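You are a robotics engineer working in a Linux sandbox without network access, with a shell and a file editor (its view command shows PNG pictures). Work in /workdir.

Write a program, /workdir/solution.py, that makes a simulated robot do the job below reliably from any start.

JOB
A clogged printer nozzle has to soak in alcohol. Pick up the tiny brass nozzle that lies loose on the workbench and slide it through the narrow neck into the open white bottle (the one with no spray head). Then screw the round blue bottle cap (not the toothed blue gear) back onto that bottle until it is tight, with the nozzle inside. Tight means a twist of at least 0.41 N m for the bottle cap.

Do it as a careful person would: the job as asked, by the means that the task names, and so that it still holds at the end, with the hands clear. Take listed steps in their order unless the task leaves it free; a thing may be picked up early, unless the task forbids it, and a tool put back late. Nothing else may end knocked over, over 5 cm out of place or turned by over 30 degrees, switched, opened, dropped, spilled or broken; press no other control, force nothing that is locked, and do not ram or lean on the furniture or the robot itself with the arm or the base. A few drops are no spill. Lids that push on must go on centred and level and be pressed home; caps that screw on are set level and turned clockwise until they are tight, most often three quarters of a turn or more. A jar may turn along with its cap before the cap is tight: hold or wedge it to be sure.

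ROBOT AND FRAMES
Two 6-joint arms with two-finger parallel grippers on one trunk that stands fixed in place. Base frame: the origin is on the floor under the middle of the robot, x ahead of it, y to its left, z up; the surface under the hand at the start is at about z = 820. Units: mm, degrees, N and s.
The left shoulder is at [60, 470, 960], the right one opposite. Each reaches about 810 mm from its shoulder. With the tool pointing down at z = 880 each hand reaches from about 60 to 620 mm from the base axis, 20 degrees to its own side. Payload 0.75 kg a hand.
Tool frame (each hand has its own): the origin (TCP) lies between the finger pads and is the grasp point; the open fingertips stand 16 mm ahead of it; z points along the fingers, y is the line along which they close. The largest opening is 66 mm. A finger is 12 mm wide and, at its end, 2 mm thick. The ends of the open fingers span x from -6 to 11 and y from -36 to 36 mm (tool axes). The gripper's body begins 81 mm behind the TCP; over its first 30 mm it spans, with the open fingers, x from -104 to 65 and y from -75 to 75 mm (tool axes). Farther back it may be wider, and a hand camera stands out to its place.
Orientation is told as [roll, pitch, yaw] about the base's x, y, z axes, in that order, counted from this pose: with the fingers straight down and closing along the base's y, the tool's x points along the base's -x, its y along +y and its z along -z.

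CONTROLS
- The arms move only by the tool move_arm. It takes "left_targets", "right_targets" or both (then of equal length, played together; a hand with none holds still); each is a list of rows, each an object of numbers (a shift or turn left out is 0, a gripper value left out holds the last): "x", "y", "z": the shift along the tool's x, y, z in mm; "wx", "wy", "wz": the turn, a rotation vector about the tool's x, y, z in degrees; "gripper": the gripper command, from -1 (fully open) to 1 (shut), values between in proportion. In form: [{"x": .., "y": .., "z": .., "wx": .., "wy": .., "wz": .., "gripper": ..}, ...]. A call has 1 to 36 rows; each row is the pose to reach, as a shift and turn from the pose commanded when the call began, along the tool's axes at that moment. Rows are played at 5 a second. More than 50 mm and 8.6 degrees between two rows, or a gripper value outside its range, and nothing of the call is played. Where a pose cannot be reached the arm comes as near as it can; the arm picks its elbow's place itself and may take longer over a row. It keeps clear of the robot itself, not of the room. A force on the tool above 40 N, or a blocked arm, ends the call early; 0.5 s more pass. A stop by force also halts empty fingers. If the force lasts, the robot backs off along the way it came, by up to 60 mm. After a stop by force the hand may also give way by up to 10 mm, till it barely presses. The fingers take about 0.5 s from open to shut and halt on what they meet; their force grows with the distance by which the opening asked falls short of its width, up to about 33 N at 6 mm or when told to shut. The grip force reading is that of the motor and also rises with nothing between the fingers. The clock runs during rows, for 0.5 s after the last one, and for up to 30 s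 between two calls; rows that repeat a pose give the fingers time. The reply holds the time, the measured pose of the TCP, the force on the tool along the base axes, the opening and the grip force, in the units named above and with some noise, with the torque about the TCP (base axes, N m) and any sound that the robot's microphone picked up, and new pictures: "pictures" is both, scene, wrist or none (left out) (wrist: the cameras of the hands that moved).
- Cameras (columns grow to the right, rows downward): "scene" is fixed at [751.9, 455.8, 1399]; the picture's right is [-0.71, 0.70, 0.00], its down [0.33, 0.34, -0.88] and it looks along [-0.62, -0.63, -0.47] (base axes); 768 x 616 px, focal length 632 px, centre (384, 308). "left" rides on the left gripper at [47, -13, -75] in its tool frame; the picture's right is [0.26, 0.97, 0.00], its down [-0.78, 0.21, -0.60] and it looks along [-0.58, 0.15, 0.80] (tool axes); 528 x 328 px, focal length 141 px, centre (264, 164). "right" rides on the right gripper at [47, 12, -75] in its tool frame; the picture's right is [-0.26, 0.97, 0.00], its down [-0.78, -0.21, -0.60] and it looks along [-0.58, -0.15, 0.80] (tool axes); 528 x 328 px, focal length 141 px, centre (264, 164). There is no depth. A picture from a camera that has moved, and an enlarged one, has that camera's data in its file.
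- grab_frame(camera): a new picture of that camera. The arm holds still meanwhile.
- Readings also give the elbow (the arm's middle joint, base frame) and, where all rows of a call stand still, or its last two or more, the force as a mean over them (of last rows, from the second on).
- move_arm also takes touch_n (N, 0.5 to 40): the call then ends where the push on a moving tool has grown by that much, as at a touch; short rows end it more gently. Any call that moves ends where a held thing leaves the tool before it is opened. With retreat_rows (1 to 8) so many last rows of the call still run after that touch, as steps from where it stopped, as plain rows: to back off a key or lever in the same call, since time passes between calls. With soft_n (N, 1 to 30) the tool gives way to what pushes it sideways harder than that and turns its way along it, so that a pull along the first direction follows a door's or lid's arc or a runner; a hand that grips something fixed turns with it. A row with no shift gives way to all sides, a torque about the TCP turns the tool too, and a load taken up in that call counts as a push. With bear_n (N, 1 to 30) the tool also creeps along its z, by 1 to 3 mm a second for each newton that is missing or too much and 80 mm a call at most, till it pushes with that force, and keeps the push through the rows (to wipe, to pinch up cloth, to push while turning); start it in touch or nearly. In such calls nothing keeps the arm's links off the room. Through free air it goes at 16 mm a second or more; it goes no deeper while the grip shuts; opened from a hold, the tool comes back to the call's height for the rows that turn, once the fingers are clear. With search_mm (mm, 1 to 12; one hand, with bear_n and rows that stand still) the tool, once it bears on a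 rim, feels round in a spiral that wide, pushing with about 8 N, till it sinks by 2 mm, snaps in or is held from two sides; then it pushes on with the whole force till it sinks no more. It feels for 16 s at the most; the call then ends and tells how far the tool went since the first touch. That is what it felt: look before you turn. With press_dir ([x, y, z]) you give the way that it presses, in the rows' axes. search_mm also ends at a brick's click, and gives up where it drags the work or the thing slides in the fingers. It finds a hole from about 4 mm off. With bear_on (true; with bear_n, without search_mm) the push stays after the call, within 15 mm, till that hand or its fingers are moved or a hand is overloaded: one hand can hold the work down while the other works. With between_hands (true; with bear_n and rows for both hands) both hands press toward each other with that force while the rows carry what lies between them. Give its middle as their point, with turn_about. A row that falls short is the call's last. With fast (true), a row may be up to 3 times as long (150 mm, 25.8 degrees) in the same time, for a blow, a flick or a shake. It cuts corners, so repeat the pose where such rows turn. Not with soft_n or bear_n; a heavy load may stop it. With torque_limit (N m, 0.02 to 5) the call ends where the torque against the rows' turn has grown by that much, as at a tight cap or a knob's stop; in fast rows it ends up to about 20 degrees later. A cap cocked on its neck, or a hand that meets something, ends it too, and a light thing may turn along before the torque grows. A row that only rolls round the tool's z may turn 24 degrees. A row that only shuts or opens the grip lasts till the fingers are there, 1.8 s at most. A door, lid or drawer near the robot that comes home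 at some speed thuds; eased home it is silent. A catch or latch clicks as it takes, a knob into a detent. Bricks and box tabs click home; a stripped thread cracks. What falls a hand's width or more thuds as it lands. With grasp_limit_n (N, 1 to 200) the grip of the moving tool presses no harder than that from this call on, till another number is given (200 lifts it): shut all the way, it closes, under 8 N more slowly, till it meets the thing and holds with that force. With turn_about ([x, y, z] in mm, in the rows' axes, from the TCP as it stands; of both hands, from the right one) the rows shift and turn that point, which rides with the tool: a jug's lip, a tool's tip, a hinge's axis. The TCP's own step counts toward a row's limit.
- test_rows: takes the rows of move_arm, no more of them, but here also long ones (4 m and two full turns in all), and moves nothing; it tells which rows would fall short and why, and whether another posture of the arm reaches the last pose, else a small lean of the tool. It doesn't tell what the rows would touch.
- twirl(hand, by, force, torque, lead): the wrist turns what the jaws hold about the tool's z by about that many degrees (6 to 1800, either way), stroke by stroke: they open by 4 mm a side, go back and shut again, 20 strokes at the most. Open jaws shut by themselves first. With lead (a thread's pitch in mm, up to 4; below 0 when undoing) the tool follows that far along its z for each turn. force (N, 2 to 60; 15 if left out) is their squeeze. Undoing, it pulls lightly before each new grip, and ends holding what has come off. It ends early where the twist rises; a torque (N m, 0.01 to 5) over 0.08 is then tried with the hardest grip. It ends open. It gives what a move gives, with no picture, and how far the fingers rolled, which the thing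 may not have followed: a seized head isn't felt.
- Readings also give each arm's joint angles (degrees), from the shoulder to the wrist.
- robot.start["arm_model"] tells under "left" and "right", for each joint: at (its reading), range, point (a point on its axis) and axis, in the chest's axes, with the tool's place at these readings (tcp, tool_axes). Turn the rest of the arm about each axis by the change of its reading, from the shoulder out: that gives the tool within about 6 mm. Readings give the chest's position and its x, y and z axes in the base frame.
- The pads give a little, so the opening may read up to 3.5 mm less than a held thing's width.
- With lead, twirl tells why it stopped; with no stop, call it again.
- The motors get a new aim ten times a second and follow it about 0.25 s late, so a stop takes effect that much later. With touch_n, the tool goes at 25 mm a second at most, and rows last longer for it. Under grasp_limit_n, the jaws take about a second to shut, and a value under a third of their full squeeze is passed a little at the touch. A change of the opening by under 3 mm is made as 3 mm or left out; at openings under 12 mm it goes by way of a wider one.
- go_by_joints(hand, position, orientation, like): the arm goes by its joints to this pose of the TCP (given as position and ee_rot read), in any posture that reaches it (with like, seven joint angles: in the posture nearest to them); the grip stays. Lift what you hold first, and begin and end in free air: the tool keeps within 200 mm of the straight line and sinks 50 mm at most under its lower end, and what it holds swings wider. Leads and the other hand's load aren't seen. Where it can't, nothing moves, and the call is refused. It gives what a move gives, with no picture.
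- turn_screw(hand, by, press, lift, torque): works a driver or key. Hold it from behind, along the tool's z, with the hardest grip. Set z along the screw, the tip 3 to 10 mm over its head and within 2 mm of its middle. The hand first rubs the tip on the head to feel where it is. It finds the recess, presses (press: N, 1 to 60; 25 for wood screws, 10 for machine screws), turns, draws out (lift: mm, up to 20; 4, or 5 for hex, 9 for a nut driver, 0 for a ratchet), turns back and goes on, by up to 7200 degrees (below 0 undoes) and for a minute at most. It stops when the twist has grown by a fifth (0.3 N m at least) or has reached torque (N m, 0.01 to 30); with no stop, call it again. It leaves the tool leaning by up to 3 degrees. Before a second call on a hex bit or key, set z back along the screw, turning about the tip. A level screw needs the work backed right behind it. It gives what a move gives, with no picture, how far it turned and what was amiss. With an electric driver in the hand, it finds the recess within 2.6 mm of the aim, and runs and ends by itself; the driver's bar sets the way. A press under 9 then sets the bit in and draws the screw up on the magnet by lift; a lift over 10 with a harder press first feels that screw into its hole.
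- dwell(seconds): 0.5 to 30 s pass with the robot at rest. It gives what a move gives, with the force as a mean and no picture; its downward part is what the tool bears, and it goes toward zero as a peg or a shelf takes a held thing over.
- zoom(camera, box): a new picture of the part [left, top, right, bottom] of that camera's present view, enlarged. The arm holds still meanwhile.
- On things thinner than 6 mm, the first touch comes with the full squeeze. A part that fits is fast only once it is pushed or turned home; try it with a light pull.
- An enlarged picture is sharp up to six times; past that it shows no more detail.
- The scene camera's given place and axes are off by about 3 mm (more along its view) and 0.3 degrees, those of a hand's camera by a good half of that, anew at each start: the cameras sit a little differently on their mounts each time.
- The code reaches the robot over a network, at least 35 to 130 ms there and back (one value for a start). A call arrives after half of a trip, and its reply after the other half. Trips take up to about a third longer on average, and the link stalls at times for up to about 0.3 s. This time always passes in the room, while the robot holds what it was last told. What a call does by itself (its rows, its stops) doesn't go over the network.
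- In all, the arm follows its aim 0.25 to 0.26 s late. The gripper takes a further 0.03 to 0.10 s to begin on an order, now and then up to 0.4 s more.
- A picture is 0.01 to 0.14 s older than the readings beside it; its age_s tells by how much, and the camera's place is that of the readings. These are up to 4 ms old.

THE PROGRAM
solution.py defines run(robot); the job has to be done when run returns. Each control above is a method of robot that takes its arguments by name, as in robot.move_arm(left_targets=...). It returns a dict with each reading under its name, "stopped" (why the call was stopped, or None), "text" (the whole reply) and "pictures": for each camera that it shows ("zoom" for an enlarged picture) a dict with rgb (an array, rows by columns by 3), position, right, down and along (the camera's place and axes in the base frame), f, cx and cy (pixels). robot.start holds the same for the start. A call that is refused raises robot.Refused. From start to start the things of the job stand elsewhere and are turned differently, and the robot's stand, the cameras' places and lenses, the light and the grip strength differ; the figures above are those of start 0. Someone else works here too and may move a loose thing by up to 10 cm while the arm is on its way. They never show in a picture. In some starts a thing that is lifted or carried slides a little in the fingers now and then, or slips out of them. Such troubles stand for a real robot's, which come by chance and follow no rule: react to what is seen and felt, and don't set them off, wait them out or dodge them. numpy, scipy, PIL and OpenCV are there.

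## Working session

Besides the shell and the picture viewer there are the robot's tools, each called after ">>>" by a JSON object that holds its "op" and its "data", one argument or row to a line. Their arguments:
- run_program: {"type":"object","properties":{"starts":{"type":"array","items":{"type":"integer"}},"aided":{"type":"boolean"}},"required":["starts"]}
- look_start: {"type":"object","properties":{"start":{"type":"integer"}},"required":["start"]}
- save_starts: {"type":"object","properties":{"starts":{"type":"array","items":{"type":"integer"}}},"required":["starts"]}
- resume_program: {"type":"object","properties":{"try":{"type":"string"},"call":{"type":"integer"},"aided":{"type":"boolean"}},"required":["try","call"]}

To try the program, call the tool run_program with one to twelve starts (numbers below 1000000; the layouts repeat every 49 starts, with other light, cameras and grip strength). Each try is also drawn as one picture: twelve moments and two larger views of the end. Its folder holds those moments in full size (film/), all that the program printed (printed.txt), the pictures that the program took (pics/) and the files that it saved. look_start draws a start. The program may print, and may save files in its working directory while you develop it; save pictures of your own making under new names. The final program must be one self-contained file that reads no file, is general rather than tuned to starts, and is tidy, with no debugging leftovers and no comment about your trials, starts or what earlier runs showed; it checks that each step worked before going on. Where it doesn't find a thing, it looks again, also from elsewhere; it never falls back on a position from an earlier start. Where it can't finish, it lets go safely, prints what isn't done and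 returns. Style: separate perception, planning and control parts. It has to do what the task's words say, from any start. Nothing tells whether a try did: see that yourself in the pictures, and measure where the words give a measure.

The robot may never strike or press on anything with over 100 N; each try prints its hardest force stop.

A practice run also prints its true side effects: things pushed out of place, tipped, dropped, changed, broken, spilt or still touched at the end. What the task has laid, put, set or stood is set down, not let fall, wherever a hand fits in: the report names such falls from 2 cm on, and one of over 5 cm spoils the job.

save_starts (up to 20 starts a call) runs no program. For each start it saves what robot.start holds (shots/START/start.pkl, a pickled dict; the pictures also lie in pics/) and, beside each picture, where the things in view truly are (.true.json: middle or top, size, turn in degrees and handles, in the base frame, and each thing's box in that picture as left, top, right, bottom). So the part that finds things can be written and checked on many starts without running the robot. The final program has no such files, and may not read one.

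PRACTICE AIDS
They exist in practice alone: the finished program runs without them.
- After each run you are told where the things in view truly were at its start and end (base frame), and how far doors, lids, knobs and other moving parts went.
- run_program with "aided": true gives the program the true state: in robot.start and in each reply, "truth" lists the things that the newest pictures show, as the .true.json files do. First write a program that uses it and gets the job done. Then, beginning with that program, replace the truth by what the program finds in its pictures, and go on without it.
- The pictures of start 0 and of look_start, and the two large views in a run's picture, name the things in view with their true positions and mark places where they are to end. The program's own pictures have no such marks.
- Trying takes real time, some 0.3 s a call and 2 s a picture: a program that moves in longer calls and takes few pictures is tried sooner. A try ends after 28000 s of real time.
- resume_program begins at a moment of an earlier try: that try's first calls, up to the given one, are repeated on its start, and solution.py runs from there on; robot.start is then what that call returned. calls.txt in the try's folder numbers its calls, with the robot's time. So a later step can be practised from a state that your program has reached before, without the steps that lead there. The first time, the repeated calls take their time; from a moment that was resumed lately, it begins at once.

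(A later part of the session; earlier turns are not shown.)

```bash
cd /workdir/dev && sed -n 420,640p src/1_perception.py && cat src/2_planning.py
```

```text
        foot, frame = placed(unknowns)
        parts = [picture.project(foot + part @ frame.T) for part in NOZZLE_PARTS]
        off_border = np.min([outside_by(outline, part) for part in parts], axis=0)
        sticking_out = np.maximum(outside_by(np.vstack(parts)[::3], outline) - tolerance, 0)
        misses = np.r_[off_border, sticking_out] / tolerance
        robust = misses / (1 + misses ** 2) ** 0.25 * np.sqrt(30 / len(outline))
        return np.r_[robust, unknowns[3:5] / lean, unknowns[:3] @ sight / depth, unknowns[5] / 300]

    best = min((least_squares(residuals, [0, 0, 0, 0, 0, spin], x_scale=[1, 1, 1, 5, 5, 15], max_nfev=25, ftol=1e-3)
                for spin in (0, 30)), key=lambda result: result.cost)
    foot, frame = placed(best.x)
    return Pose(foot, frame[:, 2], float(np.exp(-best.cost / 40)))


# ---- Finding the things ----

def in_work_area(point):
    return point is not None and bool(np.all((point[:2] > WORK_AREA[0]) & (point[:2] < WORK_AREA[1])))


def blobs(mask, least_area):
    """The pixels (column, row) of each connected patch of a mask."""
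    labels, _ = ndimage.label(mask, np.ones((3, 3)))
    for number, window in enumerate(ndimage.find_objects(labels), 1):
        rows, columns = np.nonzero(labels[window] == number)
        if len(rows) >= least_area:
            yield np.column_stack([columns + window[1].start, rows + window[0].start])


def bottle_guesses(picture, models):
    """Places on the bench that look like the bottle, likeliest first."""
    gap = max(1.5, 2.0 * float(picture.scale(np.array([420, 0, 950]))))
    tones = picture.tones(picture.blurred(0.5 * gap))
    shifts = grid_on_bench(np.array([[-30.0, -30.0], [30.0, 30.0]]), 3.0) * [1, 1, 0]
    middles = [foot for foot in grid_on_bench(WORK_AREA + 30, 60.0)
               if picture.inside(picture.project(foot + 140 * UP), -40)]
    feet = np.array([middle + shifts for middle in middles]).reshape(-1, 3)
    scores = np.ravel([match_scores(picture, tones, models[0], Pose(middle, UP), shifts, gap) for middle in middles])
    return [Pose(foot, UP) for foot in islice(peaks_of(feet, scores, 30, 0.2), 4)]


def fit_bottle(picture, guess, within, models):
    """The bottle, if one of its models shows within so many mm of where it is expected."""
    starts = [guess]
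    if within > 4:
        sight = swing(UP, guess.at(RING_HEIGHT) - picture.eye)
        sideways, gap = np.linspace(-within, within, 21), max(1.5, within / 12 * float(picture.scale(guess.at(150))))
        shifts = np.stack(np.meshgrid(sideways, sideways, sideways[::3]), -1).reshape(-1, 3) @ sight.T
        scores = match_scores(picture, picture.tones(picture.blurred(0.5 * gap)), models[0], guess, shifts, gap)
        starts = [Pose(foot, guess.axis) for foot in islice(peaks_of(guess.foot + shifts, scores, 8, 0.12), 6)]
    best = best_fit(fit_pose(picture, models[0], start, RING_HEIGHT, 4.0) for start in starts)
    for lean, ways, good_enough in ((3, 4, 0.85), (7, 8, 0.65)):
        if best and 0.2 < best.quality < good_enough:
            axes = [turn(leaning) @ best.axis for leaning in rings([(0, lean)], ways)]
            starts = [Pose(best.at(RING_HEIGHT) - RING_HEIGHT * axis, axis) for axis in axes]
            best = best_fit([best, *(fit_pose(picture, models[0], start, RING_HEIGHT, 2.5) for start in starts)])
    best = best and best_fit([best, *(fit_pose(picture, model, best, RING_HEIGHT, 2.0) for model in models[1:])])
    return best if best and best.quality > 0.5 else None


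def cap_guesses(picture, bench_z=BENCH_Z):
    """Blue patches on the bench of about the cap's size, likeliest first."""
    tones, found = picture.tones(), []
    for blob in blobs((blueness(tones) > 0.5) & (tones[..., 2] > -1.6) & ~picture.hidden, 6):
        middle = picture.on_level(blob.mean(axis=0), bench_z + 0.7 * CAP_HEIGHT)
        if not in_work_area(middle):
            continue
        guess = Pose(middle - 0.7 * CAP_HEIGHT * UP, UP)
        outline = picture.cover(hull_of(guess, CAP_PROFILE))
        common = outline[blob[:, 1], blob[:, 0]].sum()
        agreement = common / (outline.sum() + len(blob) - common)
        if agreement > 0.3 and common > 0.6 * len(blob):
            around = picture.cover(hull_of(guess, CAP_PROFILE, 14)) & ~picture.cover(hull_of(guess, CAP_PROFILE, 7))
            found.append(replace(guess, quality=agreement * (0.3 + woodiness(tones[around]).sum() / max(around.sum(), 1))))
    return sorted(found, key=lambda pose: -pose.quality)


def nozzle_rise(axis):
    """How high above the bench the nozzle's middle is, standing or lying."""
    return NOZZLE_MIDDLE if axis[2] > 0.7 else NOZZLE_LYING


def nozzle_guesses(picture, z):
    """The middles of small brass patches at about a height, likeliest first."""
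    tones, found = picture.tones(), []
    brass, wood, ahead = brassiness(tones), woodiness(tones), picture.on_level(picture.size / 2, z)
    masks = brass_masks(picture, 0.0 if ahead is None else float(picture.scale(ahead)))
    for blob in (blob for mask in masks for blob in blobs(mask & ~picture.hidden, 3)):
        pixel = blob.mean(axis=0)
        middle = picture.on_level(pixel, z)
        if not in_work_area(middle):
            continue
        scale = float(picture.scale(middle))
        area = len(blob) / scale ** 2 * (picture.ray(pixel) @ picture.axes[2])
        extent = 2 * np.linalg.norm(blob - pixel, axis=1).max() / scale
        if not (20 < area < 350 and extent < 38):
            continue
        angles = np.linspace(0, 2 * np.pi, 24, endpoint=False)
        around = pixel + (0.5 * extent + 8) * scale * np.column_stack([np.cos(angles), np.sin(angles)])
        columns, rows = np.clip(around, 0, picture.size - 1).astype(int).T
        likeness = (np.percentile(brass[blob[:, 1], blob[:, 0]], 75) * (0.3 + wood[rows, columns].mean())
                    * np.exp(-np.log(area / 125) ** 2))
        found.append([*middle, likeness])
    found = np.reshape(found, (-1, 4))
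    return list(peaks_of(found[:, :3], found[:, 3], 12, 0.0))


def has_plain_top(picture, cap):
    """Whether the top is blue all over, with no hole in its middle as a gear has."""
    tones = picture.tones()
    middle, inner, top = (picture.cover(hull_of(cap, np.array([(CAP_HEIGHT, radius)]))) & ~picture.hidden
                          for radius in (2.0, 8.0, CAP_RADIUS - 2.5))
    return (middle.any() and (blueness(tones[top]) > 0.3).mean() > 0.97
            and np.median(tones[middle, 2]) > np.median(tones[inner, 2]) - 0.25)


def fit_cap(picture, guess, within):
    """The cap on the bench, if it shows within so many mm of where it is expected."""
    starts = [start for start in cap_guesses(picture, guess.foot[2]) if length(start.foot - guess.foot) < within + 8]
    for start, farther in product(starts, (0, 0.08, -0.08, 0.16, -0.16)):
        foot = start.foot + farther * (start.at(CAP_HEIGHT / 2) - picture.eye)
        fit = fit_pose(picture, cap_edges, Pose(foot, guess.axis), CAP_HEIGHT / 2, 5.0, lean=3.0, height=8.0)
        if fit.quality > 0.6 and has_plain_top(picture, fit):
            return fit
    return None


def resting_nozzles(picture, outline, bench_z):
    """The poses in which a nozzle on the bench may give an outline: standing, or lying either way round."""
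    pixel = outline.mean(axis=0)
    long_way = np.linalg.svd(outline - pixel, full_matrices=False)[2][0]
    standing, lying = (picture.on_level(pixel, bench_z + rise) for rise in (NOZZLE_MIDDLE, NOZZLE_LYING))
    along = unit(picture.on_level(pixel + long_way, bench_z + NOZZLE_LYING) - lying)
    yield fit_outline(picture, outline, Pose(standing - NOZZLE_MIDDLE * UP, UP), 3.0, 5.0)
    for axis in unit([0.07 * UP + along, 0.07 * UP - along]):
        yield fit_outline(picture, outline, Pose(lying - NOZZLE_MIDDLE * axis, axis), 5.0, 5.0)


def lies_free(picture, nozzle):
    """Whether it shows whole and with bench around it, unlike a print on a label or a corner of a sponge."""
    body, inner, outer = (picture.cover(hull_of(nozzle, NOZZLE_PROFILE, margin)) for margin in (0.0, 4.0, 9.0))
    around = outer & ~inner & ~picture.hidden
    return (body & picture.hidden).sum() < 0.15 * body.sum() and woodiness(picture.tones()[around]).sum() > around.sum() / 3


def fit_nozzle(picture, guess, within):
    """The nozzle, standing or lying, if it shows within so many mm of where it is expected."""
    expected = guess.at(NOZZLE_MIDDLE)
    bench_z = expected[2] - nozzle_rise(guess.axis)
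    for middle in nozzle_guesses(picture, expected[2]):
        outlines = brass_outlines(picture, middle) if length(middle - expected) < within + 8 else []
        fits = [fit for outline in outlines for fit in resting_nozzles(picture, outline, bench_z)
                if fit.quality > 0.25 and lies_free(picture, fit)]
        if fits:
            return max(fits, key=lambda pose: pose.quality + 0.1 * (pose.axis @ guess.axis > 0.8))
    return None


def fit_held_nozzle(picture, tool, held):
    """The nozzle's pose in the hand; it may have slid or swung about the line of the grip."""
    guess = tool.holding(held)
    outlines = brass_outlines(picture, guess.at(NOZZLE_MIDDLE))
    fit = best_fit(fit_outline(picture, outline, guess, 6.0, 1.0) for outline in outlines)
    return tool.held(fit) if fit and fit.quality > 0.25 else None


def fit_held_cap(picture, tool, held):
    """The cap's pose in the hand; it may have slid down or swung about the line of the grip."""
    def fit(angle, slide):
        middle, axis = tool.point(held.at(CAP_HEIGHT / 2)) - slide * UP, tool.rotation @ turn([0, angle, 0]) @ held.axis
        guess = Pose(middle - CAP_HEIGHT / 2 * axis, axis)
        return fit_pose(picture, held_cap_edges, guess, CAP_HEIGHT / 2, 3.0, lean=4.0, depth=3.0)

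    best = fit(0, 0)
    if best.quality < 0.7:
        others = best_fit(fit(angle, slide) for angle, slide in product((-40, -25, -12, 0, 12, 25, 40), (0, 3, 6)))
        best = others if others.quality > best.quality + 0.1 else best
    return tool.held(best) if best.quality > 0.45 else None


def cluttered_points(scene, hands, bottle):
    """The points of a grid where there is no bare bench. The hands' pictures fill in behind the bottle."""
    def wooden(picture):
        pixels = picture.project(points)
        wood = sample(woodiness(picture.tones()).astype(np.float32), pixels[None])[0] > 0.5
        return (wood & picture.shows(pixels)).reshape(shape)

    points = grid_on_bench(MAP_AREA, MAP_SPACING)
    shape = len(np.unique(points[:, 1])), -1
    scene.hide(hull_of(bottle, BOTTLE_PROFILE, 6.0), 0)
    bare, unseen = wooden(scene), ~scene.shows(scene.project(points)).reshape(shape)
    bare |= unseen & np.any([wooden(picture) for picture in hands], axis=0)
    bare |= (np.linalg.norm(points - bottle.foot, axis=1) < BOTTLE_RADIUS + 10).reshape(shape)
    return points[ndimage.binary_opening(~bare, np.ones((2, 2))).ravel()]


def camera_offset(picture, tool, opening):
    """How far a hand's camera sits from its given place, judged by the outline of the fingertips."""
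    points, tangents, inward = [], [], []
    for side in (-1, 1):
        corners = tool.point(finger_corners(opening, side))
        for first, second, shares in ((2, 6, (0.07, 0.4)), (0, 1, (0.2, 0.8)), (1, 5, (0.04, 0.25))):
            for share in np.linspace(*shares, 10):
                points.append(corners[first] + share * (corners[second] - corners[first]))
                tangents.append(corners[second] - corners[first])
                inward.append(0.85 * corners[:4].mean(axis=0) + 0.15 * corners[4:].mean(axis=0) - points[-1])
    normals = unit(np.cross(tangents, points - picture.eye))
    normals *= -np.sign(np.sum(normals * inward, axis=1))[:, None]
    shift, kinds = np.zeros(3), np.full(len(points), FINGER_EDGE)
    for width in search_widths(4.0, float(picture.scale(tool.position))):
        change, in_place = align_edges(picture, points + shift, normals, kinds, width, normals, np.eye(3) / 5, shift)
        shift = shift + change
    return -shift if in_place.mean() > 0.6 and length(shift) < 8 else None


# ======================================================================================
# Planning
# ======================================================================================

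JOINTS = [0, 1, 3, 4, 5, 6]
FINGERS_DOWN = np.diag([-1.0, 1.0, -1.0])
WRIST_TO_TOOL = np.array([[0.0, 0.0, 1.0], [0.0, 1.0, 0.0], [-1.0, 0.0, 0.0]])
TRAVEL_Z = BENCH_Z + 215.0


def aim(azimuth, tilt, roll=0.0):
    """Tool axes with the fingers leaning from straight down toward an azimuth."""
    return turn([0, 0, azimuth]) @ turn([0, -tilt, 0]) @ FINGERS_DOWN @ turn([0, 0, roll])


class Kinematics:
    """Closed-form model of an arm: a turret, two links in an upright plane, and a round wrist."""

    def __init__(self, start, side):
        model, chest = start["arm_model"][side], np.array(start["chest position"])
        readings, points = np.array(model["at"])[JOINTS], np.array(model["point"])[JOINTS] + chest
        self.limits = np.array(model["range"])[JOINTS]
        self.sense = np.sign(model["axis"][0][2])
        self.shoulder, upper_arm = points[1], points[2] - points[1]
        self.upper, self.fore = length(upper_arm), length(points[4] - points[2])
        self.hand = length(model["tcp"] + chest - points[4])
        outward = turn([0, 0, self.sense * readings[0]])[:, 0]
        self.crank = np.degrees(np.arctan2(upper_arm @ outward, upper_arm[2])) - readings[1]

    def azimuth(self, point):
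        return azimuth_of(point - self.shoulder)

    def stretch(self, tool):
        """How far the wrist is from the shoulder, as a share of the most it can be."""
        return length(tool.point([0, 0, -self.hand]) - self.shoulder) / (self.upper + self.fore)

    def forward(self, joints):
        turret = turn([0, 0, self.sense * joints[0]])
        forearm = turret @ turn([0, joints[1] + joints[2] - 90, 0])
        elbow = self.shoulder + turret @ turn([0, joints[1] + self.crank, 0]) @ UP * self.upper
        rotation = (forearm @ turn([self.sense * joints[3], 0, 0]) @ turn([0, joints[4], 0])
                    @ turn([self.sense * joints[5], 0, 0]) @ WRIST_TO_TOOL)
        return Tool(elbow + forearm[:, 0] * self.fore + rotation[:, 2] * self.hand, rotation)

    def inverse(self, tool):
        """The joint angles for a pose, with the forearm rolled least; beyond reach, those nearest."""
        wrist = tool.point([0, 0, -self.hand])
        azimuth, span = self.azimuth(wrist), min(length(wrist - self.shoulder), self.upper + self.fore - 1e-3)
        rise = 90 - angle_between(wrist - self.shoulder, UP)
        at_shoulder, at_wrist = (np.degrees(np.arccos(np.clip((a * a + span * span - b * b) / (2 * a * span), -1, 1)))
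                                 for a, b in ((self.upper, self.fore), (self.fore, self.upper)))
        shoulder, pitch = 90 - rise - at_shoulder - self.crank, at_wrist - rise
        bent = (turn([0, 0, azimuth]) @ turn([0, pitch, 0])).T @ tool.rotation @ WRIST_TO_TOOL.T
        forearm_roll = (np.degrees(np.arctan2(bent[1, 0], -bent[2, 0])) + 90) % 180 - 90
        rest = turn([-forearm_roll, 0, 0]) @ bent
        bend, roll = np.degrees([np.arctan2(-rest[2, 0], rest[0, 0]), np.arctan2(-rest[1, 2], rest[1, 1])])
        return np.array([self.sense * azimuth, shoulder, pitch + 90 - shoulder,
                         self.sense * forearm_roll, bend, self.sense * roll])

    def strain(self, tool):
        """How awkward a pose is: near full stretch, a straight wrist or a joint's end. Inf if unusable."""
        joints, stretch = self.inverse(tool), self.stretch(tool)
        slack = min((joints - self.limits[:, 0]).min(), (self.limits[:, 1] - joints).min())
        if stretch > 0.985 or slack < 5 or abs(joints[4]) < 12 or abs(joints[3]) > 72:
            return np.inf
        return (max(stretch - 0.9, 0) / 0.05) ** 2 + (max(28 - abs(joints[4]), 0) / 10) ** 2 + (joints[3] / 60) ** 2

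    def raised(self, tool):
        """The pose above this one where the whole hand clears the bottles, drawn in to stay in reach."""
        tool = tool.shifted(UP * max(TRAVEL_Z - tool.point(hand_points(FULL_OPENING))[:, 2].min(), 0))
        for _ in range(60):
            if self.stretch(tool) < 0.97:
                break
            tool = tool.shifted(5 * unit(level(self.shoulder - tool.point([0, 0, -self.hand]))))
        return tool


def box_points(low, high):
    sides = [np.linspace(a, b, int((b - a) / 15) + 2) for a, b in zip(low, high)]
    return np.stack(np.meshgrid(*sides), -1).reshape(-1, 3)


HAND_BODY = np.vstack([box_points((-30, -75, -111), (30, 75, -70)), box_points((30, -30, -111), (68, 30, -62)),
                       box_points((-106, -35, -160), (-30, 35, -81)), box_points((-42, -42, -260), (42, 42, -111))])


def finger_points(opening):
    shares = np.linspace(0, 1.5, 25)[:, None, None]
    fingers = [np.split(finger_corners(opening, side), 2) for side in (-1, 1)]
    return np.vstack([(tip + shares * (root - tip)).reshape(-1, 3) for tip, root in fingers])


def hand_points(opening):
    return np.vstack([finger_points(opening), HAND_BODY])


def crowding(tool, opening, bottle):
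    """How close the hand comes to the bottle, or its body to the bench: 0 with room, inf without."""
    points = tool.point(hand_points(opening)) - bottle.foot
    beside = np.hypot(points[:, 0], points[:, 1]) - np.interp(points[:, 2], *BOTTLE_PROFILE.T)
    gap = min(np.hypot(np.maximum(beside, 0), np.maximum(points[:, 2] - BOTTLE_HEIGHT, 0)).min(),
              tool.point(HAND_BODY)[:, 2].min() - BENCH_Z - 20)
    return np.inf if gap < 15 else (max(35 - gap, 0) / 10) ** 2


def cheapest(options):
    """The (cost, choice) with the least cost."""
    return min(options, key=lambda option: option[0], default=(np.inf, None))


# Where in the hand each thing is held, and how wide the fingers stand on the way to it.
NOZZLE_GRIP, NOZZLE_OPENING = np.array([2.0, 0.0, 9.0]), 32.0
CAP_GRIP, CAP_OPENING = np.array([1.0, 0.0, 11.0]), 50.0
BOTTLE_GRIP, BOTTLE_GRIP_HEIGHT = np.array([0.0, 0.0, -6.0]), 110.0
CROWDED = 4.0


def kept_above(tool, opening, z):
    """The same pose, raised if need be so that the fingertips stay above a height."""
    return tool.shifted(UP * max(z - tool.point(finger_points(opening))[:, 2].min(), 0))


def nozzle_grasp(nozzle, rotation):
    """A standing nozzle is pinched by its head, a lying one with the fingertips down on the bench."""
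    if nozzle.upright:
        return Tool.placing(NOZZLE_GRIP, nozzle.at(16.0), rotation)
    across = swing(rotation[:, 1], rotation[:, 1] - level(nozzle.axis) * (rotation[:, 1] @ nozzle.axis))
    tool = Tool.placing(np.array([2.0, 0.0, 14.0]), nozzle.at(12.0), across @ rotation)
    return kept_above(tool, NOZZLE_OPENING, nozzle.at(12.0)[2] - 3.5)


def nozzle_drop(bottle, held, rotation):
    """The pose that holds the nozzle's lower part in the mouth, with the fingers just off the rim."""
    lower = held.at(6.0) if (rotation @ held.axis)[2] > 0 else held.at(15.0)
    tool = Tool.placing(lower, bottle.at(BOTTLE_HEIGHT - 6), rotation)
    return kept_above(tool, NOZZLE_OPENING, bottle.at(BOTTLE_HEIGHT)[2] + 2.5)


def cap_grasp(cap, rotation):
    """From straight above, the tool takes on the cap's axis; a leaning hand keeps its lean."""
    if angle_between(rotation[:, 2], -UP) < 8:
        rotation = swing(rotation[:, 2], -cap.axis) @ rotation
    return kept_above(Tool.placing(CAP_GRIP, cap.at(CAP_HEIGHT / 2), rotation), CAP_OPENING, cap.foot[2] + 2.5)


def cap_over_neck(bottle, held, rotation):
    """The pose that sets the held cap level on the rim."""
    upright = swing(rotation @ unit(held.axis - UP), bottle.axis) @ rotation
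    return Tool.placing(held.foot, bottle.at(BOTTLE_HEIGHT), upright)


def bottle_grasp(bottle, azimuth):
    """The fingers lie nearly level on both sides of the body."""
    return Tool.placing(BOTTLE_GRIP, bottle.at(BOTTLE_GRIP_HEIGHT), bottle.frame @ aim(azimuth, 85))


def viewing_height(rotation):
    """How far above a grasp the hand can be while its camera, which looks inward, still takes in the thing."""
    return 45 / max(-rotation[2, 0], 0.45)


def approach_cost(kinematics, tool, opening, bottle, tried):
    """The cost of coming straight down to a pose. One that is like a pose tried before costs more."""
    strain = max(kinematics.strain(tool), kinematics.strain(tool.shifted(50 * UP)))
    if not np.isfinite(strain):
        return strain
    repeats = sum(all(length(part) < 25 for part in tool.step_to(other)) for other in tried)
    return strain + (kinematics.inverse(tool)[5] / 120) ** 2 + crowding(tool, opening, bottle) + repeats


def drop_postures(kinematics, bottle):
    """The (strain, rotation) of each way in which an arm can reach over the bottle's mouth."""
    rotations = [aim(kinematics.azimuth(bottle.foot) + bearing, tilt)
                 for bearing, tilt in product(range(-45, 46, 15), range(10, 81, 10))]
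    tools = [Tool.placing(NOZZLE_GRIP, bottle.at(BOTTLE_HEIGHT + 10), rotation) for rotation in rotations]
    postures = [(max(kinematics.strain(tool.shifted(rise * UP)) for rise in (0, 20, 40)), tool.rotation) for tool in tools]
    return [posture for posture in postures if np.isfinite(posture[0])]


def plan_drop(postures, held_axis):
    """The (cost, rotation) of the easiest posture that holds the nozzle about upright."""
    leans = [np.degrees(np.arccos(min(abs((rotation @ held_axis)[2]), 1))) for _, rotation in postures]
    return cheapest((strain + (lean / 25) ** 2, rotation)
                    for (strain, rotation), lean in zip(postures, leans) if lean < 52)


def plan_nozzle_grasp(kinematics, nozzle, bottle, tried):
    """The (cost, rotation) of an arm's best way to take the nozzle, with the drop in mind."""
    if nozzle.upright:
        angles = product(kinematics.azimuth(nozzle.foot) + np.arange(-120, 121, 15), (10, 20, 30, 40))
    else:
        angles = product(azimuth_of(nozzle.axis) + np.array([0, 180]), (-30, -20, -10, 0, 10, 20, 30))
    postures, options = drop_postures(kinematics, bottle), []
    for azimuth, tilt in angles:
        tool = nozzle_grasp(nozzle, aim(azimuth, tilt))
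        cost = approach_cost(kinematics, tool, NOZZLE_OPENING, bottle, tried) + (tilt / 60) ** 2
        if np.isfinite(cost):
            options.append((cost + plan_drop(postures, nozzle.axis @ tool.rotation)[0], tool.rotation))
    return cheapest(options)


def plan_cap_grasp(kinematics, cap, bottle, tried):
    """The (cost, rotation) of the best way to take the cap: from straight above, if need be with a leaning hand."""
    options = []
    for bearing, tilt in product(range(-135, 136, 15), (0, 15, 30)):
        tool = cap_grasp(cap, aim(kinematics.azimuth(cap.foot) + bearing, tilt))
        cost = approach_cost(kinematics, tool, CAP_OPENING, bottle, tried) + (1.5 + tilt / 30 if tilt else 0)
        options.append((cost, tool.rotation))
    return cheapest(options)


def plan_seating(kinematics, bottle, held):
    """The (cost, rotation) for setting the cap on: with the wrist wound back, or leaning toward its own shoulder."""
    options, outward = [], unit(level(bottle.foot - kinematics.shoulder))
    for roll in range(-150, 151, 30):
        rotation = aim(kinematics.azimuth(bottle.foot), 0, roll)
        tool = cap_over_neck(bottle, held, rotation)
        strain = max(kinematics.strain(tool.shifted(gap * UP)) for gap in (-10, 35))
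        options.append((strain + roll / 200 - 8 * tool.rotation[:, 2] @ outward, rotation))
    return cheapest(options)


def clutter_cost(clutter, start, end, radius):
    """Grows with the area that is not bare within a radius of the way from one place to another."""
    way = level(end - start)
    shares = np.clip((clutter - start) @ way / max(way @ way, 1), 0, 1)
    distances = np.linalg.norm(level(clutter - start - shares[:, None] * way), axis=-1)
    return (distances < radius).sum() * MAP_SPACING ** 2 / 150


def plan_put_down(kinematics, tool, opening, bottle, clutter):
    """The (cost, pose) to set a thing down at this pose of the hand or, if that is crowded, on a bare place near by."""
    tools = [tool.shifted(level(shift)) for shift in grid_on_bench(np.array([[-120, -120], [121, 121]]), 30)]
    return cheapest((approach_cost(kinematics, other, opening, bottle, []) + length(other.position - tool.position) / 60
                     + clutter_cost(clutter, other.position, other.position, 40), other) for other in tools)


def plan_bottle_place(holder, bottle, clutter, drawback):
    """The (cost, place) of a bare place near by, with a bare way to it, that suits the holding arm and a purpose."""
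    options = []
    for foot in [bottle.foot, *grid_on_bench(MAP_AREA + [[70], [-70]], 15.0)]:
        cost = drawback(foot) if length(foot - bottle.foot) < 400 else np.inf
        if np.isfinite(cost):
            cost += holder.strain(bottle_grasp(Pose(foot, UP), holder.azimuth(foot))) + length(foot - bottle.foot) / 60
            cost += clutter_cost(clutter, foot, foot, 60) / 2 + clutter_cost(clutter, bottle.foot, foot, 42)
            options.append((cost, foot))
    return cheapest(options)


def plan_capping_place(holder, turner, bottle, clutter):
    """A place where the turning arm can stand straight above the bottle."""
    return plan_bottle_place(holder, bottle, clutter, lambda foot: turner.strain(
        Tool(foot + (BOTTLE_HEIGHT + 45) * UP, aim(turner.azimuth(foot), 0))))


def plan_place_aside(holder, bottle, thing, clutter):
    """A place that leaves room for a hand around a thing, and is reached without coming nearer to it."""
    def drawback(foot):
        away = (foot - bottle.foot) @ level(bottle.foot - thing.foot) >= 0
        return 0.0 if away and length(level(foot - thing.foot)) > 150 else np.inf

    return plan_bottle_place(holder, bottle, clutter, drawback)


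def high_pose(kinematics, inward, reach, z):
    """A pose at some angle inward of straight ahead of the shoulder, with the fingers down."""
    azimuth = -inward * np.sign(kinematics.shoulder[1])
    return Tool(level(kinematics.shoulder) + turn([0, 0, azimuth]) @ [reach, 0, z], aim(azimuth, 5))


def rest_pose(kinematics, scene):
    """A pose to wait in that leaves the scene camera a free view of the bench."""
    zone = np.vstack([grid_on_bench(np.array([[270.0, -280.0], [540.0, 300.0]]), 20.0) + height * UP
                      for height in (0, BOTTLE_HEIGHT)])
    pixels = scene.project(zone)
    columns, rows = pixels[scene.inside(pixels)].astype(int).T

    def hidden_share(tool):
        points = tool.point(hand_points(FULL_OPENING))
        in_front = points[(points - scene.eye) @ scene.axes[2] > 30]
        return max(scene.cover(in_front)[rows, columns].mean(), 0.04) if len(in_front) else 0.04

    return min((high_pose(kinematics, inward, reach, TRAVEL_Z + 90) for inward, reach in ((18, 290), (55, 220))),
               key=hidden_share)


def lookouts(kinematics):
    """Poses from which a hand's camera covers its side of the bench."""
    return [high_pose(kinematics, inward, reach, TRAVEL_Z + 40) for inward, reach in ((35, 380), (52, 450), (18, 400))]
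```

```bash
cd /workdir/dev && cat src/3_control.py
```

```text
# ======================================================================================
# Control
# ======================================================================================

class Link:
    """The robot, its latest readings, and how many thuds it has heard."""

    def __init__(self, robot):
        self.robot, self.readings, self.thuds = robot, robot.start, 0

    def call(self, control, **arguments):
        try:
            reply = getattr(self.robot, control)(**arguments)
        except self.robot.Refused as refusal:
            raise StepFailed(f"{control} was refused: {refusal}") from refusal
        if "left_position" in reply:
            self.readings = reply
        self.thuds += reply["text"].count("thud")
        return reply


class Arm:
    """Moves one soft arm precisely.

    Each joint comes to rest short of its aim by its friction (PLAY) and by a sag that depends on
    posture and load. Aims are given with both added, and the sag is learnt from each free move.
    """
    PLAY = np.array([0.2, 1.0, 0.38, 0.3, 0.3, 0.3])
    DEADBAND = np.array([0.04, 0.04, 0.06, 0.12, 0.12, 0.2])

    def __init__(self, link, side):
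        self.link, self.side = link, side
        self.kinematics = Kinematics(link.readings, side)
        self.waiting = rest_pose(self.kinematics, Picture(link.readings["pictures"]["scene"]))
        self.commanded = self.tool
        self.sag = np.array([0.0, -0.6, -0.15, 0.0, 0.0, 0.0])

    def reading(self, name):
        return np.array(self.link.readings[f"{self.side}_{name}"], float)

    @property
    def tool(self):
        rotation = Rotation.from_euler("xyz", self.reading("ee_rot"), degrees=True).as_matrix()
        return Tool(self.reading("position"), rotation @ FINGERS_DOWN)

    @property
    def joints(self):
        return self.kinematics.inverse(self.tool)

    @property
    def width(self):
        return float(self.reading("width"))

    def send(self, rows, **options):
        """Play rows; gives the reason if they were stopped."""
        reply = self.link.call("move_arm", **{f"{self.side}_targets": rows}, **options)
        if reply["stopped"]:
            self.commanded = self.tool
        return reply["stopped"]

    def command(self, aims, **options):
        """Command a chain of poses; gives the reason if they were stopped."""
        chain = []
        for goal in aims:
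            chain += straight_line((chain or [self.commanded])[-1], goal, 45.0, 8.0)
        for first in range(0, len(chain), 20):
            steps = [np.concatenate(self.commanded.step_to(goal)) for goal in chain[first:first + 20]]
            self.commanded = chain[first + len(steps) - 1]
            rows = [dict(zip(("x", "y", "z", "wx", "wy", "wz"), step.tolist())) for step in steps]
            stopped = self.send(rows, **options)
            if stopped:
                return stopped
        return None

    def follow(self, path, learn=True, last_sag=None):
        """Go through these joint angles. Nothing is learnt from a move that may touch something."""
        start, last_sag = self.joints, self.sag if last_sag is None else last_sag
        steps = np.diff([start, *path], axis=0)
        headings = np.sign(steps) * (np.abs(steps).sum(axis=0) > self.DEADBAND)
        sags, self.sag = np.linspace(self.sag, last_sag, len(path) + 1), last_sag
        aims = np.array([start, *path]) + sags + self.PLAY * np.vstack([headings[0], headings])
        stopped = self.command([self.kinematics.forward(joints) for joints in (*aims, aims[-1])])
        if stopped:
            raise StepFailed(f"the {self.side} arm was stopped: {stopped}")
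        if learn:
            gains = np.where(np.abs(path[-1] - start) > 3, 0.8, 0.5) * np.abs(headings[-1])
            self.sag = self.sag + gains * np.clip(path[-1] - self.joints, -2, 2)

    def path_to(self, goal, pace):
        if self.kinematics.stretch(goal) > 0.995:
            raise StepFailed(f"the {self.side} arm cannot reach that far")
        return [self.kinematics.inverse(tool) for tool in straight_line(self.tool, goal, pace, 6.0)]

    def move(self, goal, pace=20.0, tolerance=0.8, tries=4):
        """Go straight to a pose at so many mm a row, and correct what is left."""
        for _ in range(tries):
            self.follow(self.path_to(goal, pace))
            shift, rotation = self.tool.step_to(goal)
            if length(shift) < tolerance and length(rotation) < max(0.7, tolerance / 2):
                break

    def press(self, goal, pace=3.0, last_sag=None):
        """Aim once for a pose that may lie beyond a contact; with last_sag, a load is handed over on the way."""
        self.follow(self.path_to(goal, pace), False, last_sag)

    def sink(self, goal, axis):
        """Get onto the line through a pose with the first small step, and press on along it; no joint turns back."""
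        height = (self.tool.position - goal.position) @ axis
        gaps = np.linspace(height, 0, int(abs(height) / 1.5) + 2)[1:]
        self.follow([self.kinematics.inverse(goal.shifted(gap * axis)) for gap in gaps], False)

    def relax(self):
        """Stop pushing: aim every joint at where it stands."""
        self.follow([self.joints], False)

    def swing_to(self, goal):
        """Go to a pose by the joints; both ends must be high up. The wrist is bent over from the waiting pose."""
        start, end = self.joints, self.kinematics.inverse(goal)
        if start[4] * end[4] > 0:
            rows = int(max(length(goal.position - self.tool.position) / 30, np.abs(end - start).max() / 6)) + 1
            self.follow(np.linspace(start, end, rows + 1)[1:])
            return
        if start[4] > 0:
            self.rest()
        orientation = Rotation.from_matrix(goal.rotation @ FINGERS_DOWN).as_euler("xyz", degrees=True)
        reply = self.link.call("go_by_joints", hand=self.side, position=goal.position.tolist(),
                               orientation=orientation.tolist(), like=np.insert(end, 2, 0).tolist())
        self.commanded = self.tool if reply["stopped"] else goal
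        if reply["stopped"]:
            raise StepFailed(f"the {self.side} arm was stopped: {reply['stopped']}")

    def rise(self):
        above = self.kinematics.raised(self.tool)
        if length(above.position - self.tool.position) > 8:
            self.move(above, tries=1)

    def hover(self, goal):
        """Go up and across, to well above a pose."""
        self.rise()
        self.swing_to(self.kinematics.raised(goal))

    def descend(self, goal):
        self.move(goal, tolerance=2.0, tries=3)

    def travel(self, goal):
        self.hover(goal)
        self.descend(goal)

    def rest(self):
        """Go out of the way of the other arm and of the cameras' view."""
        if length(self.waiting.position - self.tool.position) > 30:
            self.travel(self.waiting)

    def grip(self, opening):
        """Set the fingers to an opening; 0 shuts them with full force. Gives the width they reach."""
        self.send([{"gripper": 1 - 2 * opening / FULL_OPENING}] * 3)
        return self.width

    def roll(self, angle, sink=0.0, **options):
        """Turn about the tool's z, clockwise seen from behind, while going a little along it."""
        count = int(abs(angle) / (5 if angle > 0 else 20)) + 1
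        rows = [{"wz": float(angle * share), "z": float(sink * share)} for share in np.linspace(0, 1, count + 1)[1:]]
        self.commanded = Tool(self.commanded.point([0, 0, sink]), self.commanded.rotation @ turn([0, 0, angle]))
        return self.send(rows + rows[-1:] * 2, **options)

    @property
    def roll_angle(self):
        """How far the last joint is turned clockwise from its middle."""
        return float(self.kinematics.sense * self.joints[5])

    @property
    def twist(self):
        """The torque against a clockwise turn, in N m."""
        return float(-self.reading("moment") @ self.tool.rotation[:, 2])


def straight_line(start, goal, pace, turn_pace):
    """Evenly spaced poses from just after one pose up to another."""
    shift, rotation = start.step_to(goal)
    count = int(max(length(shift) / pace, length(rotation) / turn_pace)) + 1
    return [Tool(start.point(shift * share), start.rotation @ turn(rotation * share))
            for share in np.linspace(0, 1, count + 1)[1:]]


class Cameras:
    """Takes pictures. A hand's camera is tied to its fingertips, so it sees things in that arm's own terms."""

    def __init__(self, link, arms):
        self.link, self.arms = link, {arm.side: arm for arm in arms}
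        self.first = {name: Picture(data) for name, data in link.readings["pictures"].items()}
        self.mounts = {side: (arm.tool.local(self.first[side].eye), self.first[side].axes @ arm.tool.rotation)
                       for side, arm in self.arms.items()}
        self.corrections = {}

    def lens(self, camera):
        first = self.first[camera]
        if camera not in self.arms:
            return first
        tool, (eye, axes) = self.arms[camera].tool, self.mounts[camera]
        eye = tool.point(eye + self.corrections.get(camera, 0.0))
        return Lens(eye, axes @ tool.rotation.T, first.focal, first.centre, first.size)

    def picture(self, camera, box=None):
        """The camera's whole view, or a part of it enlarged."""
        if box is None:
            data = self.link.call("grab_frame", camera=camera)["pictures"][camera]
        else:
            data = self.link.call("zoom", camera=camera, box=[int(edge) for edge in box])["pictures"]["zoom"]
        picture, arm = Picture(data, self.first[camera].cast, self.lens(camera)), self.arms.get(camera)
        if arm:
            picture.hide_fingers(arm.tool, arm.width, 1.0 if camera in self.corrections else 3.0)
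        return picture

    def close_up(self, camera, points):
        """An enlarged picture that takes in these points, as far as the camera sees them."""
        lens = self.lens(camera)
        pixels = np.clip(lens.project(points), 0, lens.size)
        share = np.clip((np.ptp(pixels, axis=0) / lens.size).max(), 1 / 6, 1)
        if share > 0.9:
            return self.picture(camera)
        size = np.round(lens.size * share)
        corner = np.clip(np.round((pixels.min(axis=0) + pixels.max(axis=0) - size) / 2), 0, lens.size - size)
        return self.picture(camera, np.r_[corner, corner + size])

    def tiles(self, camera):
        """Enlarged pictures of the parts of a camera's view that show the bench."""
        lens = self.lens(camera)
        bench = lens.project(grid_on_bench(WORK_AREA, 20.0))
        size = lens.size // 3
        for corner in product(*(np.linspace(0, whole - part, 4) for whole, part in zip(lens.size, size))):
            corner = np.round(corner)
            if np.all((bench > corner) & (bench < corner + size), axis=1).sum() > 20:
                yield self.picture(camera, np.r_[corner, corner + size])

    def calibrate(self, arm):
        """Find where a hand's camera truly sits; the fingers must be apart, with a light ground behind."""
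        if arm.side in self.corrections:
            return
        tips = np.vstack([finger_corners(arm.width, side)[:4] for side in (-1, 1)])
        picture = self.close_up(arm.side, arm.tool.point(np.vstack([tips + [8, 0, 5], tips * [1, 1.6, -0.3] - [8, 0, 0]])))
        offset = camera_offset(picture, arm.tool, arm.width)
        if offset is not None:
            self.corrections[arm.side] = offset @ arm.tool.rotation
```

```bash
cd /workdir/dev && sed -n 1,330p src/4_job.py
```

```text
# ======================================================================================
# The job
# ======================================================================================

TIGHT_TWIST, AIMED_TWIST, LEAST_TURN = 0.41, 0.55, 140.0
CARRY_LIFT, CARRY_STAGE = 14.0, 28.0
ATTEMPTS = 6
CAMERAS = ("scene", "left", "right")


def chosen(plan, complaint):
    """The choice of a (cost, choice) plan that is feasible."""
    if not np.isfinite(plan[0]):
        raise StepFailed(complaint)
    return plan[1]


def required(finding, complaint):
    if finding is None:
        raise StepFailed(complaint)
    return finding


def home_in(arm, see, pose, goal_for, heights, tolerance):
    """Come down to a goal in stages, looking afresh at each at the thing that sets it. Gives the thing's last pose."""
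    def look(within):
        found = see(arm.side, pose, within) or see(arm.side, pose, 12 + 1.4 * within)
        if found is None or abs(found.axis @ pose.axis) < 0.8:
            raise StepFailed(f"what the {arm.side} hand was heading for is not where it was")
        return found

    pose = look(25.0)
    for height in heights:
        arm.move(goal_for(pose).shifted(height * UP), pace=max(height / 2, 4), tolerance=1 + height / 15, tries=2)
        pose = look(4.0)
    for _ in range(4):
        goal = goal_for(pose).shifted(heights[-1] * UP)
        if length(goal.position - arm.tool.position) < tolerance:
            break
        arm.move(goal, pace=3.0, tolerance=0.7 * tolerance, tries=2)
        pose = look(4.0)
    return pose


class Search:
    """Finds the things, and keeps track of where the bottle stands."""

    def __init__(self, cameras):
        self.cameras = cameras
        self.bottle, self.bottle_models = None, OPEN_BOTTLE
        self.nozzle_axis = UP

    def see_bottle(self, camera, guess, within, lowest=80.0):
        part = np.array([(lowest, BOTTLE_RADIUS), (max(lowest, 130.0), BOTTLE_RADIUS), (BOTTLE_HEIGHT + 4, RING_RADIUS)])
        picture = self.cameras.close_up(camera, hull_of(guess, part, within + 3))
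        return fit_bottle(picture, guess, within, self.bottle_models)

    def see_neck(self, camera, guess, within):
        return self.see_bottle(camera, guess, within, lowest=125.0)

    def see_cap(self, camera, guess, within):
        return fit_cap(self.cameras.close_up(camera, hull_of(guess, CAP_PROFILE, within + 5)), guess, within)

    def see_nozzle(self, camera, guess, within):
        """From afar, a standing and a lying nozzle may look alike; the last close look then decides."""
        nozzle = fit_nozzle(self.cameras.close_up(camera, hull_of(guess, NOZZLE_PROFILE, within + 8)), guess, within)
        if nozzle and length(nozzle.foot - self.cameras.lens(camera).eye) < 250:
            self.nozzle_axis = nozzle.axis
        return nozzle

    def glances(self, first="scene"):
        """Each camera's picture from where it is."""
        for camera in sorted(CAMERAS, key=lambda camera: camera != first):
            yield camera, self.cameras.picture(camera)

    def views(self, enlarged, first="scene"):
        """Glances first, then ever more thorough looks from other places."""
        yield from self.glances(first)
        if enlarged:
            yield from (("scene", picture) for picture in self.cameras.tiles("scene"))
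        for arm in self.cameras.arms.values():
            for lookout in lookouts(arm.kinematics):
                arm.travel(lookout)
                yield arm.side, self.cameras.picture(arm.side)
                if enlarged:
                    yield from ((arm.side, picture) for picture in self.cameras.tiles(arm.side))
            arm.rest()
            yield "scene", self.cameras.picture("scene")

    def first_seen(self, views, guesses, see, profile):
        """A thing's pose on the bench, from the first view whose guess a close-up bears out."""
        for camera, picture in views:
            for guess in guesses(picture)[:3]:
                pose = see(camera, guess, 12.0)
                if pose is not None:
                    return self.on_bench(camera, pose, profile)
        return None

    def on_bench(self, camera, pose, profile):
        """Rest a pose on the bench, by moving it along the line of sight unless that is too flat.

        A hand's camera points a few degrees off, so its line of sight is first put right by the bottle.
        """
        eye, half = self.cameras.lens(camera).eye, profile[-1, 0] / 2
        sight = pose.at(half) - eye
        if camera != "scene" and profile is not BOTTLE_PROFILE:
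            seen = self.see_bottle(camera, self.bottle, 30.0)
            sight = swing(seen.at(60) - eye, self.bottle.at(60) - eye) @ sight if seen else sight
        on_end = abs(pose.axis[2]) > 0.7
        axis = np.sign(pose.axis[2]) * UP if on_end else unit(level(pose.axis))
        z = BENCH_Z + (half if on_end else profile[:, 1].max())
        middle = eye + sight * ((z - eye[2]) / sight[2] if unit(sight)[2] < -0.45 else 1)
        return Pose(level(middle) + z * UP - half * axis, axis)

    def spot_bottle(self):
        """Where the scene camera shows the bottle, if that is about where it was."""
        seen = self.see_bottle("scene", self.bottle, 15.0)
        return seen and self.on_bench("scene", seen, BOTTLE_PROFILE)

    def glimpse_bottle(self):
        """Whether a hand's camera shows the bottle about where it was; it tells the place less well."""
        return any(self.see_bottle(side, self.bottle, 35.0) for side in self.cameras.arms)

    def find_bottle(self):
        def search(views):
            return self.first_seen(views, lambda picture: bottle_guesses(picture, self.bottle_models),
                                   self.see_bottle, BOTTLE_PROFILE)

        found = self.bottle and (self.spot_bottle() or search(islice(self.glances(), 1))
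                                 or self.glimpse_bottle() and self.bottle)
        self.bottle = required(found or search(self.views(False)), "the bottle was not found")

    def confirm_bottle(self):
        """Make sure, before a hand goes down, that the bottle has not been moved."""
        before, seen = self.bottle, self.spot_bottle()
        self.bottle = seen or before
        if length(self.bottle.foot - before.foot) > 12 or not (seen or self.glimpse_bottle()):
            raise StepFailed("the bottle is not where it was")

    def find_cap(self, first="scene"):
        cap = self.first_seen(self.views(False, first), cap_guesses, self.see_cap, CAP_PROFILE)
        return required(cap, "the cap was not found")

    def nozzle_in(self, views):
        def guesses(picture):
            return [Pose(middle - NOZZLE_MIDDLE * self.nozzle_axis, self.nozzle_axis)
                    for middle in nozzle_guesses(picture, BENCH_Z + nozzle_rise(self.nozzle_axis))]

        return self.first_seen(views, guesses, self.see_nozzle, NOZZLE_PROFILE)

    def find_nozzle(self, first="scene"):
        return required(self.nozzle_in(self.views(True, first)), "the nozzle was not found")

    def stray_nozzle(self):
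        """Whether two cameras show a nozzle at one place on the bench."""
        nozzle = self.nozzle_in(self.glances())
        return nozzle is not None and sum(self.see_nozzle(camera, nozzle, 25.0) is not None for camera in CAMERAS) > 1

    def clutter(self):
        scene, *hands = (picture for _, picture in self.glances())
        return cluttered_points(scene, hands, self.bottle)


class BottleHand:
    """The hand that holds the bottle, and moves it about just clear of the bench."""

    def __init__(self, arm, search):
        self.arm, self.search = arm, search
        self.home = None
        self.around_bottle = False
        self.held = self.stood = self.unloaded_sag = None

    def grasp_for(self, bottle):
        return bottle_grasp(bottle, self.arm.kinematics.azimuth(bottle.foot))

    def look(self, guess):
        bottle = self.search.see_bottle(self.arm.side, guess, 4.0) or self.search.see_bottle(self.arm.side, guess, 18.0)
        return required(bottle, "the bottle does not show between the fingers")

    def take(self):
        """Come down over the neck with the fingers wide open, and grip the body."""
        arm, above = self.arm, self.grasp_for(self.search.bottle).shifted(80 * UP)
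        stand_off = above.shifted(-60 * level(above.rotation[:, 2]))
        arm.grip(FULL_OPENING)
        arm.hover(stand_off)
        self.search.confirm_bottle()
        arm.descend(stand_off)
        self.around_bottle = True
        self.stood = home_in(arm, self.search.see_bottle, self.search.bottle, self.grasp_for, (80, 50, 30), 1.2)
        self.home = self.search.bottle.foot if self.home is None else self.home
        self.grip()

    def grip(self):
        arm, goal = self.arm, self.grasp_for(self.stood)
        arm.press(goal, pace=4.0)
        if arm.tool.position[2] > goal.position[2] + 8:
            raise StepFailed("the fingers did not get down beside the bottle")
        if not 57 < arm.grip(0) < 65.5:
            raise StepFailed("the fingers did not close on the bottle")
        self.stood = self.look(self.stood)
        self.held, self.unloaded_sag = arm.tool.held(self.stood), arm.sag

    def steady(self):
        """Hold the bottle down on the bench."""
        if self.held is None:
            self.grip()
        self.arm.press(self.arm.tool.shifted(-3 * UP))

    def standing_at(self, foot):
        """The hand's pose when the bottle in it stands at a place."""
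        arm = self.arm
        swung = turn([0, 0, arm.kinematics.azimuth(foot) - arm.kinematics.azimuth(self.stood.foot)])
        rotation = swung @ self.grasp_for(self.stood).rotation
        rotation = swing(rotation @ self.held.axis, swung @ self.stood.axis) @ rotation
        return Tool.placing(self.held.foot, np.append(foot[:2], self.stood.foot[2]), rotation)

    def slid(self):
        """Whether the bottle has slid or swung in the fingers since it was last looked at."""
        if self.arm.width < 50:
            raise StepFailed("the bottle slipped out of the fingers")
        before, self.held = self.held, self.arm.tool.held(self.look(self.arm.tool.holding(self.held)))
        return length(self.held.at(BAND_TOP) - before.at(BAND_TOP)) > 4 or angle_between(self.held.axis, before.axis) > 5

    def carry(self, shift):
        """Lift the bottle and take it along in short stages, for as long as it sits still in the fingers."""
        arm, start = self.arm, self.stood.foot
        arm.move(arm.tool.shifted(CARRY_LIFT * UP), pace=4.0, tolerance=2.5)
        for share in np.linspace(0, 1, int(length(shift) / CARRY_STAGE) + 2)[1:]:
            if self.slid():
                return
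            arm.move(self.standing_at(start + share * shift).shifted(CARRY_LIFT * UP), pace=7.0, tries=1)
        self.slid()

    def set_down(self):
        """Stand the bottle on the bench below, and open the fingers so that it settles flat."""
        arm, held = self.arm, self.held
        if arm.width > 50:
            arm.press(self.standing_at(arm.tool.point(held.foot)).shifted(-1.5 * UP), 2.0, self.unloaded_sag)
        arm.sag, self.held = self.unloaded_sag, None
        arm.relax()
        arm.grip(FULL_OPENING)
        below = Pose(np.append(arm.tool.point(held.foot)[:2], self.stood.foot[2]), self.stood.axis)
        before, self.stood = self.stood, self.look(below)
        self.search.bottle = Pose(self.search.bottle.foot + level(self.stood.at(BAND_TOP) - before.at(BAND_TOP)), UP)

    def move_to(self, place):
        """Bring the held bottle to a place; the fingers end open around it if it had to be moved."""
        for _ in range(ATTEMPTS):
            if length(place - self.search.bottle.foot) < 15:
                return
            if self.held is None:
                self.grip()
            self.carry(place - self.search.bottle.foot)
            self.set_down()
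        raise StepFailed("the bottle keeps sliding in the fingers")

    def leave(self):
        """Let go of the bottle, lift the fingers off it and draw back."""
        arm = self.arm
        if self.held is not None:
            self.set_down()
        if self.around_bottle:
            arm.grip(FULL_OPENING)
            rise = self.search.bottle.foot[2] + BOTTLE_GRIP_HEIGHT + 85 - arm.tool.position[2]
            arm.press(arm.tool.shifted(max(rise, 1) * UP), pace=6.0)
            arm.move(arm.tool.shifted(-60 * level(arm.tool.rotation[:, 2])), tries=1)
            self.around_bottle = False
        arm.rest()

    def make_room(self, thing):
        """Stand the bottle farther from a thing."""
        plan = plan_place_aside(self.arm.kinematics, self.search.bottle, thing, self.search.clutter())
        place = chosen(plan, "there is no room to move the bottle aside")
        self.take()
        self.move_to(place)
        self.leave()
        self.search.find_bottle()

    def put_back(self):
        if self.home is None:
            return
        if not self.around_bottle:
            self.search.find_bottle()
            if length(self.search.bottle.foot - self.home) < 25:
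                return
            self.take()
        self.move_to(self.home)
        self.leave()


class PinchingHand:
    """A hand that picks up a small thing and keeps an eye on it."""
    name = profile = widths = opening = planner = grasp = fit = None

    def __init__(self, arm, search, see):
        self.arm, self.search, self.see = arm, search, see
        self.held = self.rotation = self.lay = None
        self.tried = []

    def plan(self, thing):
        return self.planner(self.arm.kinematics, thing, self.search.bottle, self.tried)

    def grasp_for(self, thing):
        return self.grasp(thing, self.rotation)

    @property
    def holding(self):
        return self.held is not None and self.widths[0] < self.arm.width < self.widths[1]

    def approach(self, thing):
        """Bring the hand above a thing. Tells whether it shows there as expected."""
        arm, self.held = self.arm, None
        self.rotation = chosen(self.plan(thing), f"no hand can get at the {self.name}")
        self.tried.append(self.grasp_for(thing))
        arm.grip(self.opening)
        arm.hover(self.grasp_for(thing))
        self.search.confirm_bottle()
        arm.descend(self.grasp_for(thing).shifted(viewing_height(self.rotation) * UP))
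        self.search.cameras.calibrate(arm)
        seen = self.see(arm.side, thing, 25.0)
        return seen is not None and abs(seen.axis @ thing.axis) > 0.8

    def pick(self, thing):
        arm = self.arm
        thing = home_in(arm, self.see, thing, self.grasp_for, (viewing_height(self.rotation) / 2, 22, 8, 0), 1.2)
        self.lay, self.rotation, held = thing, arm.tool.rotation, arm.tool.held(thing)
        self.held = Pose(held.foot * [1, 0, 1], unit(held.axis * [1, 0, 1]))
        arm.grip(0)
        if not self.holding:
            arm.grip(self.opening)
```

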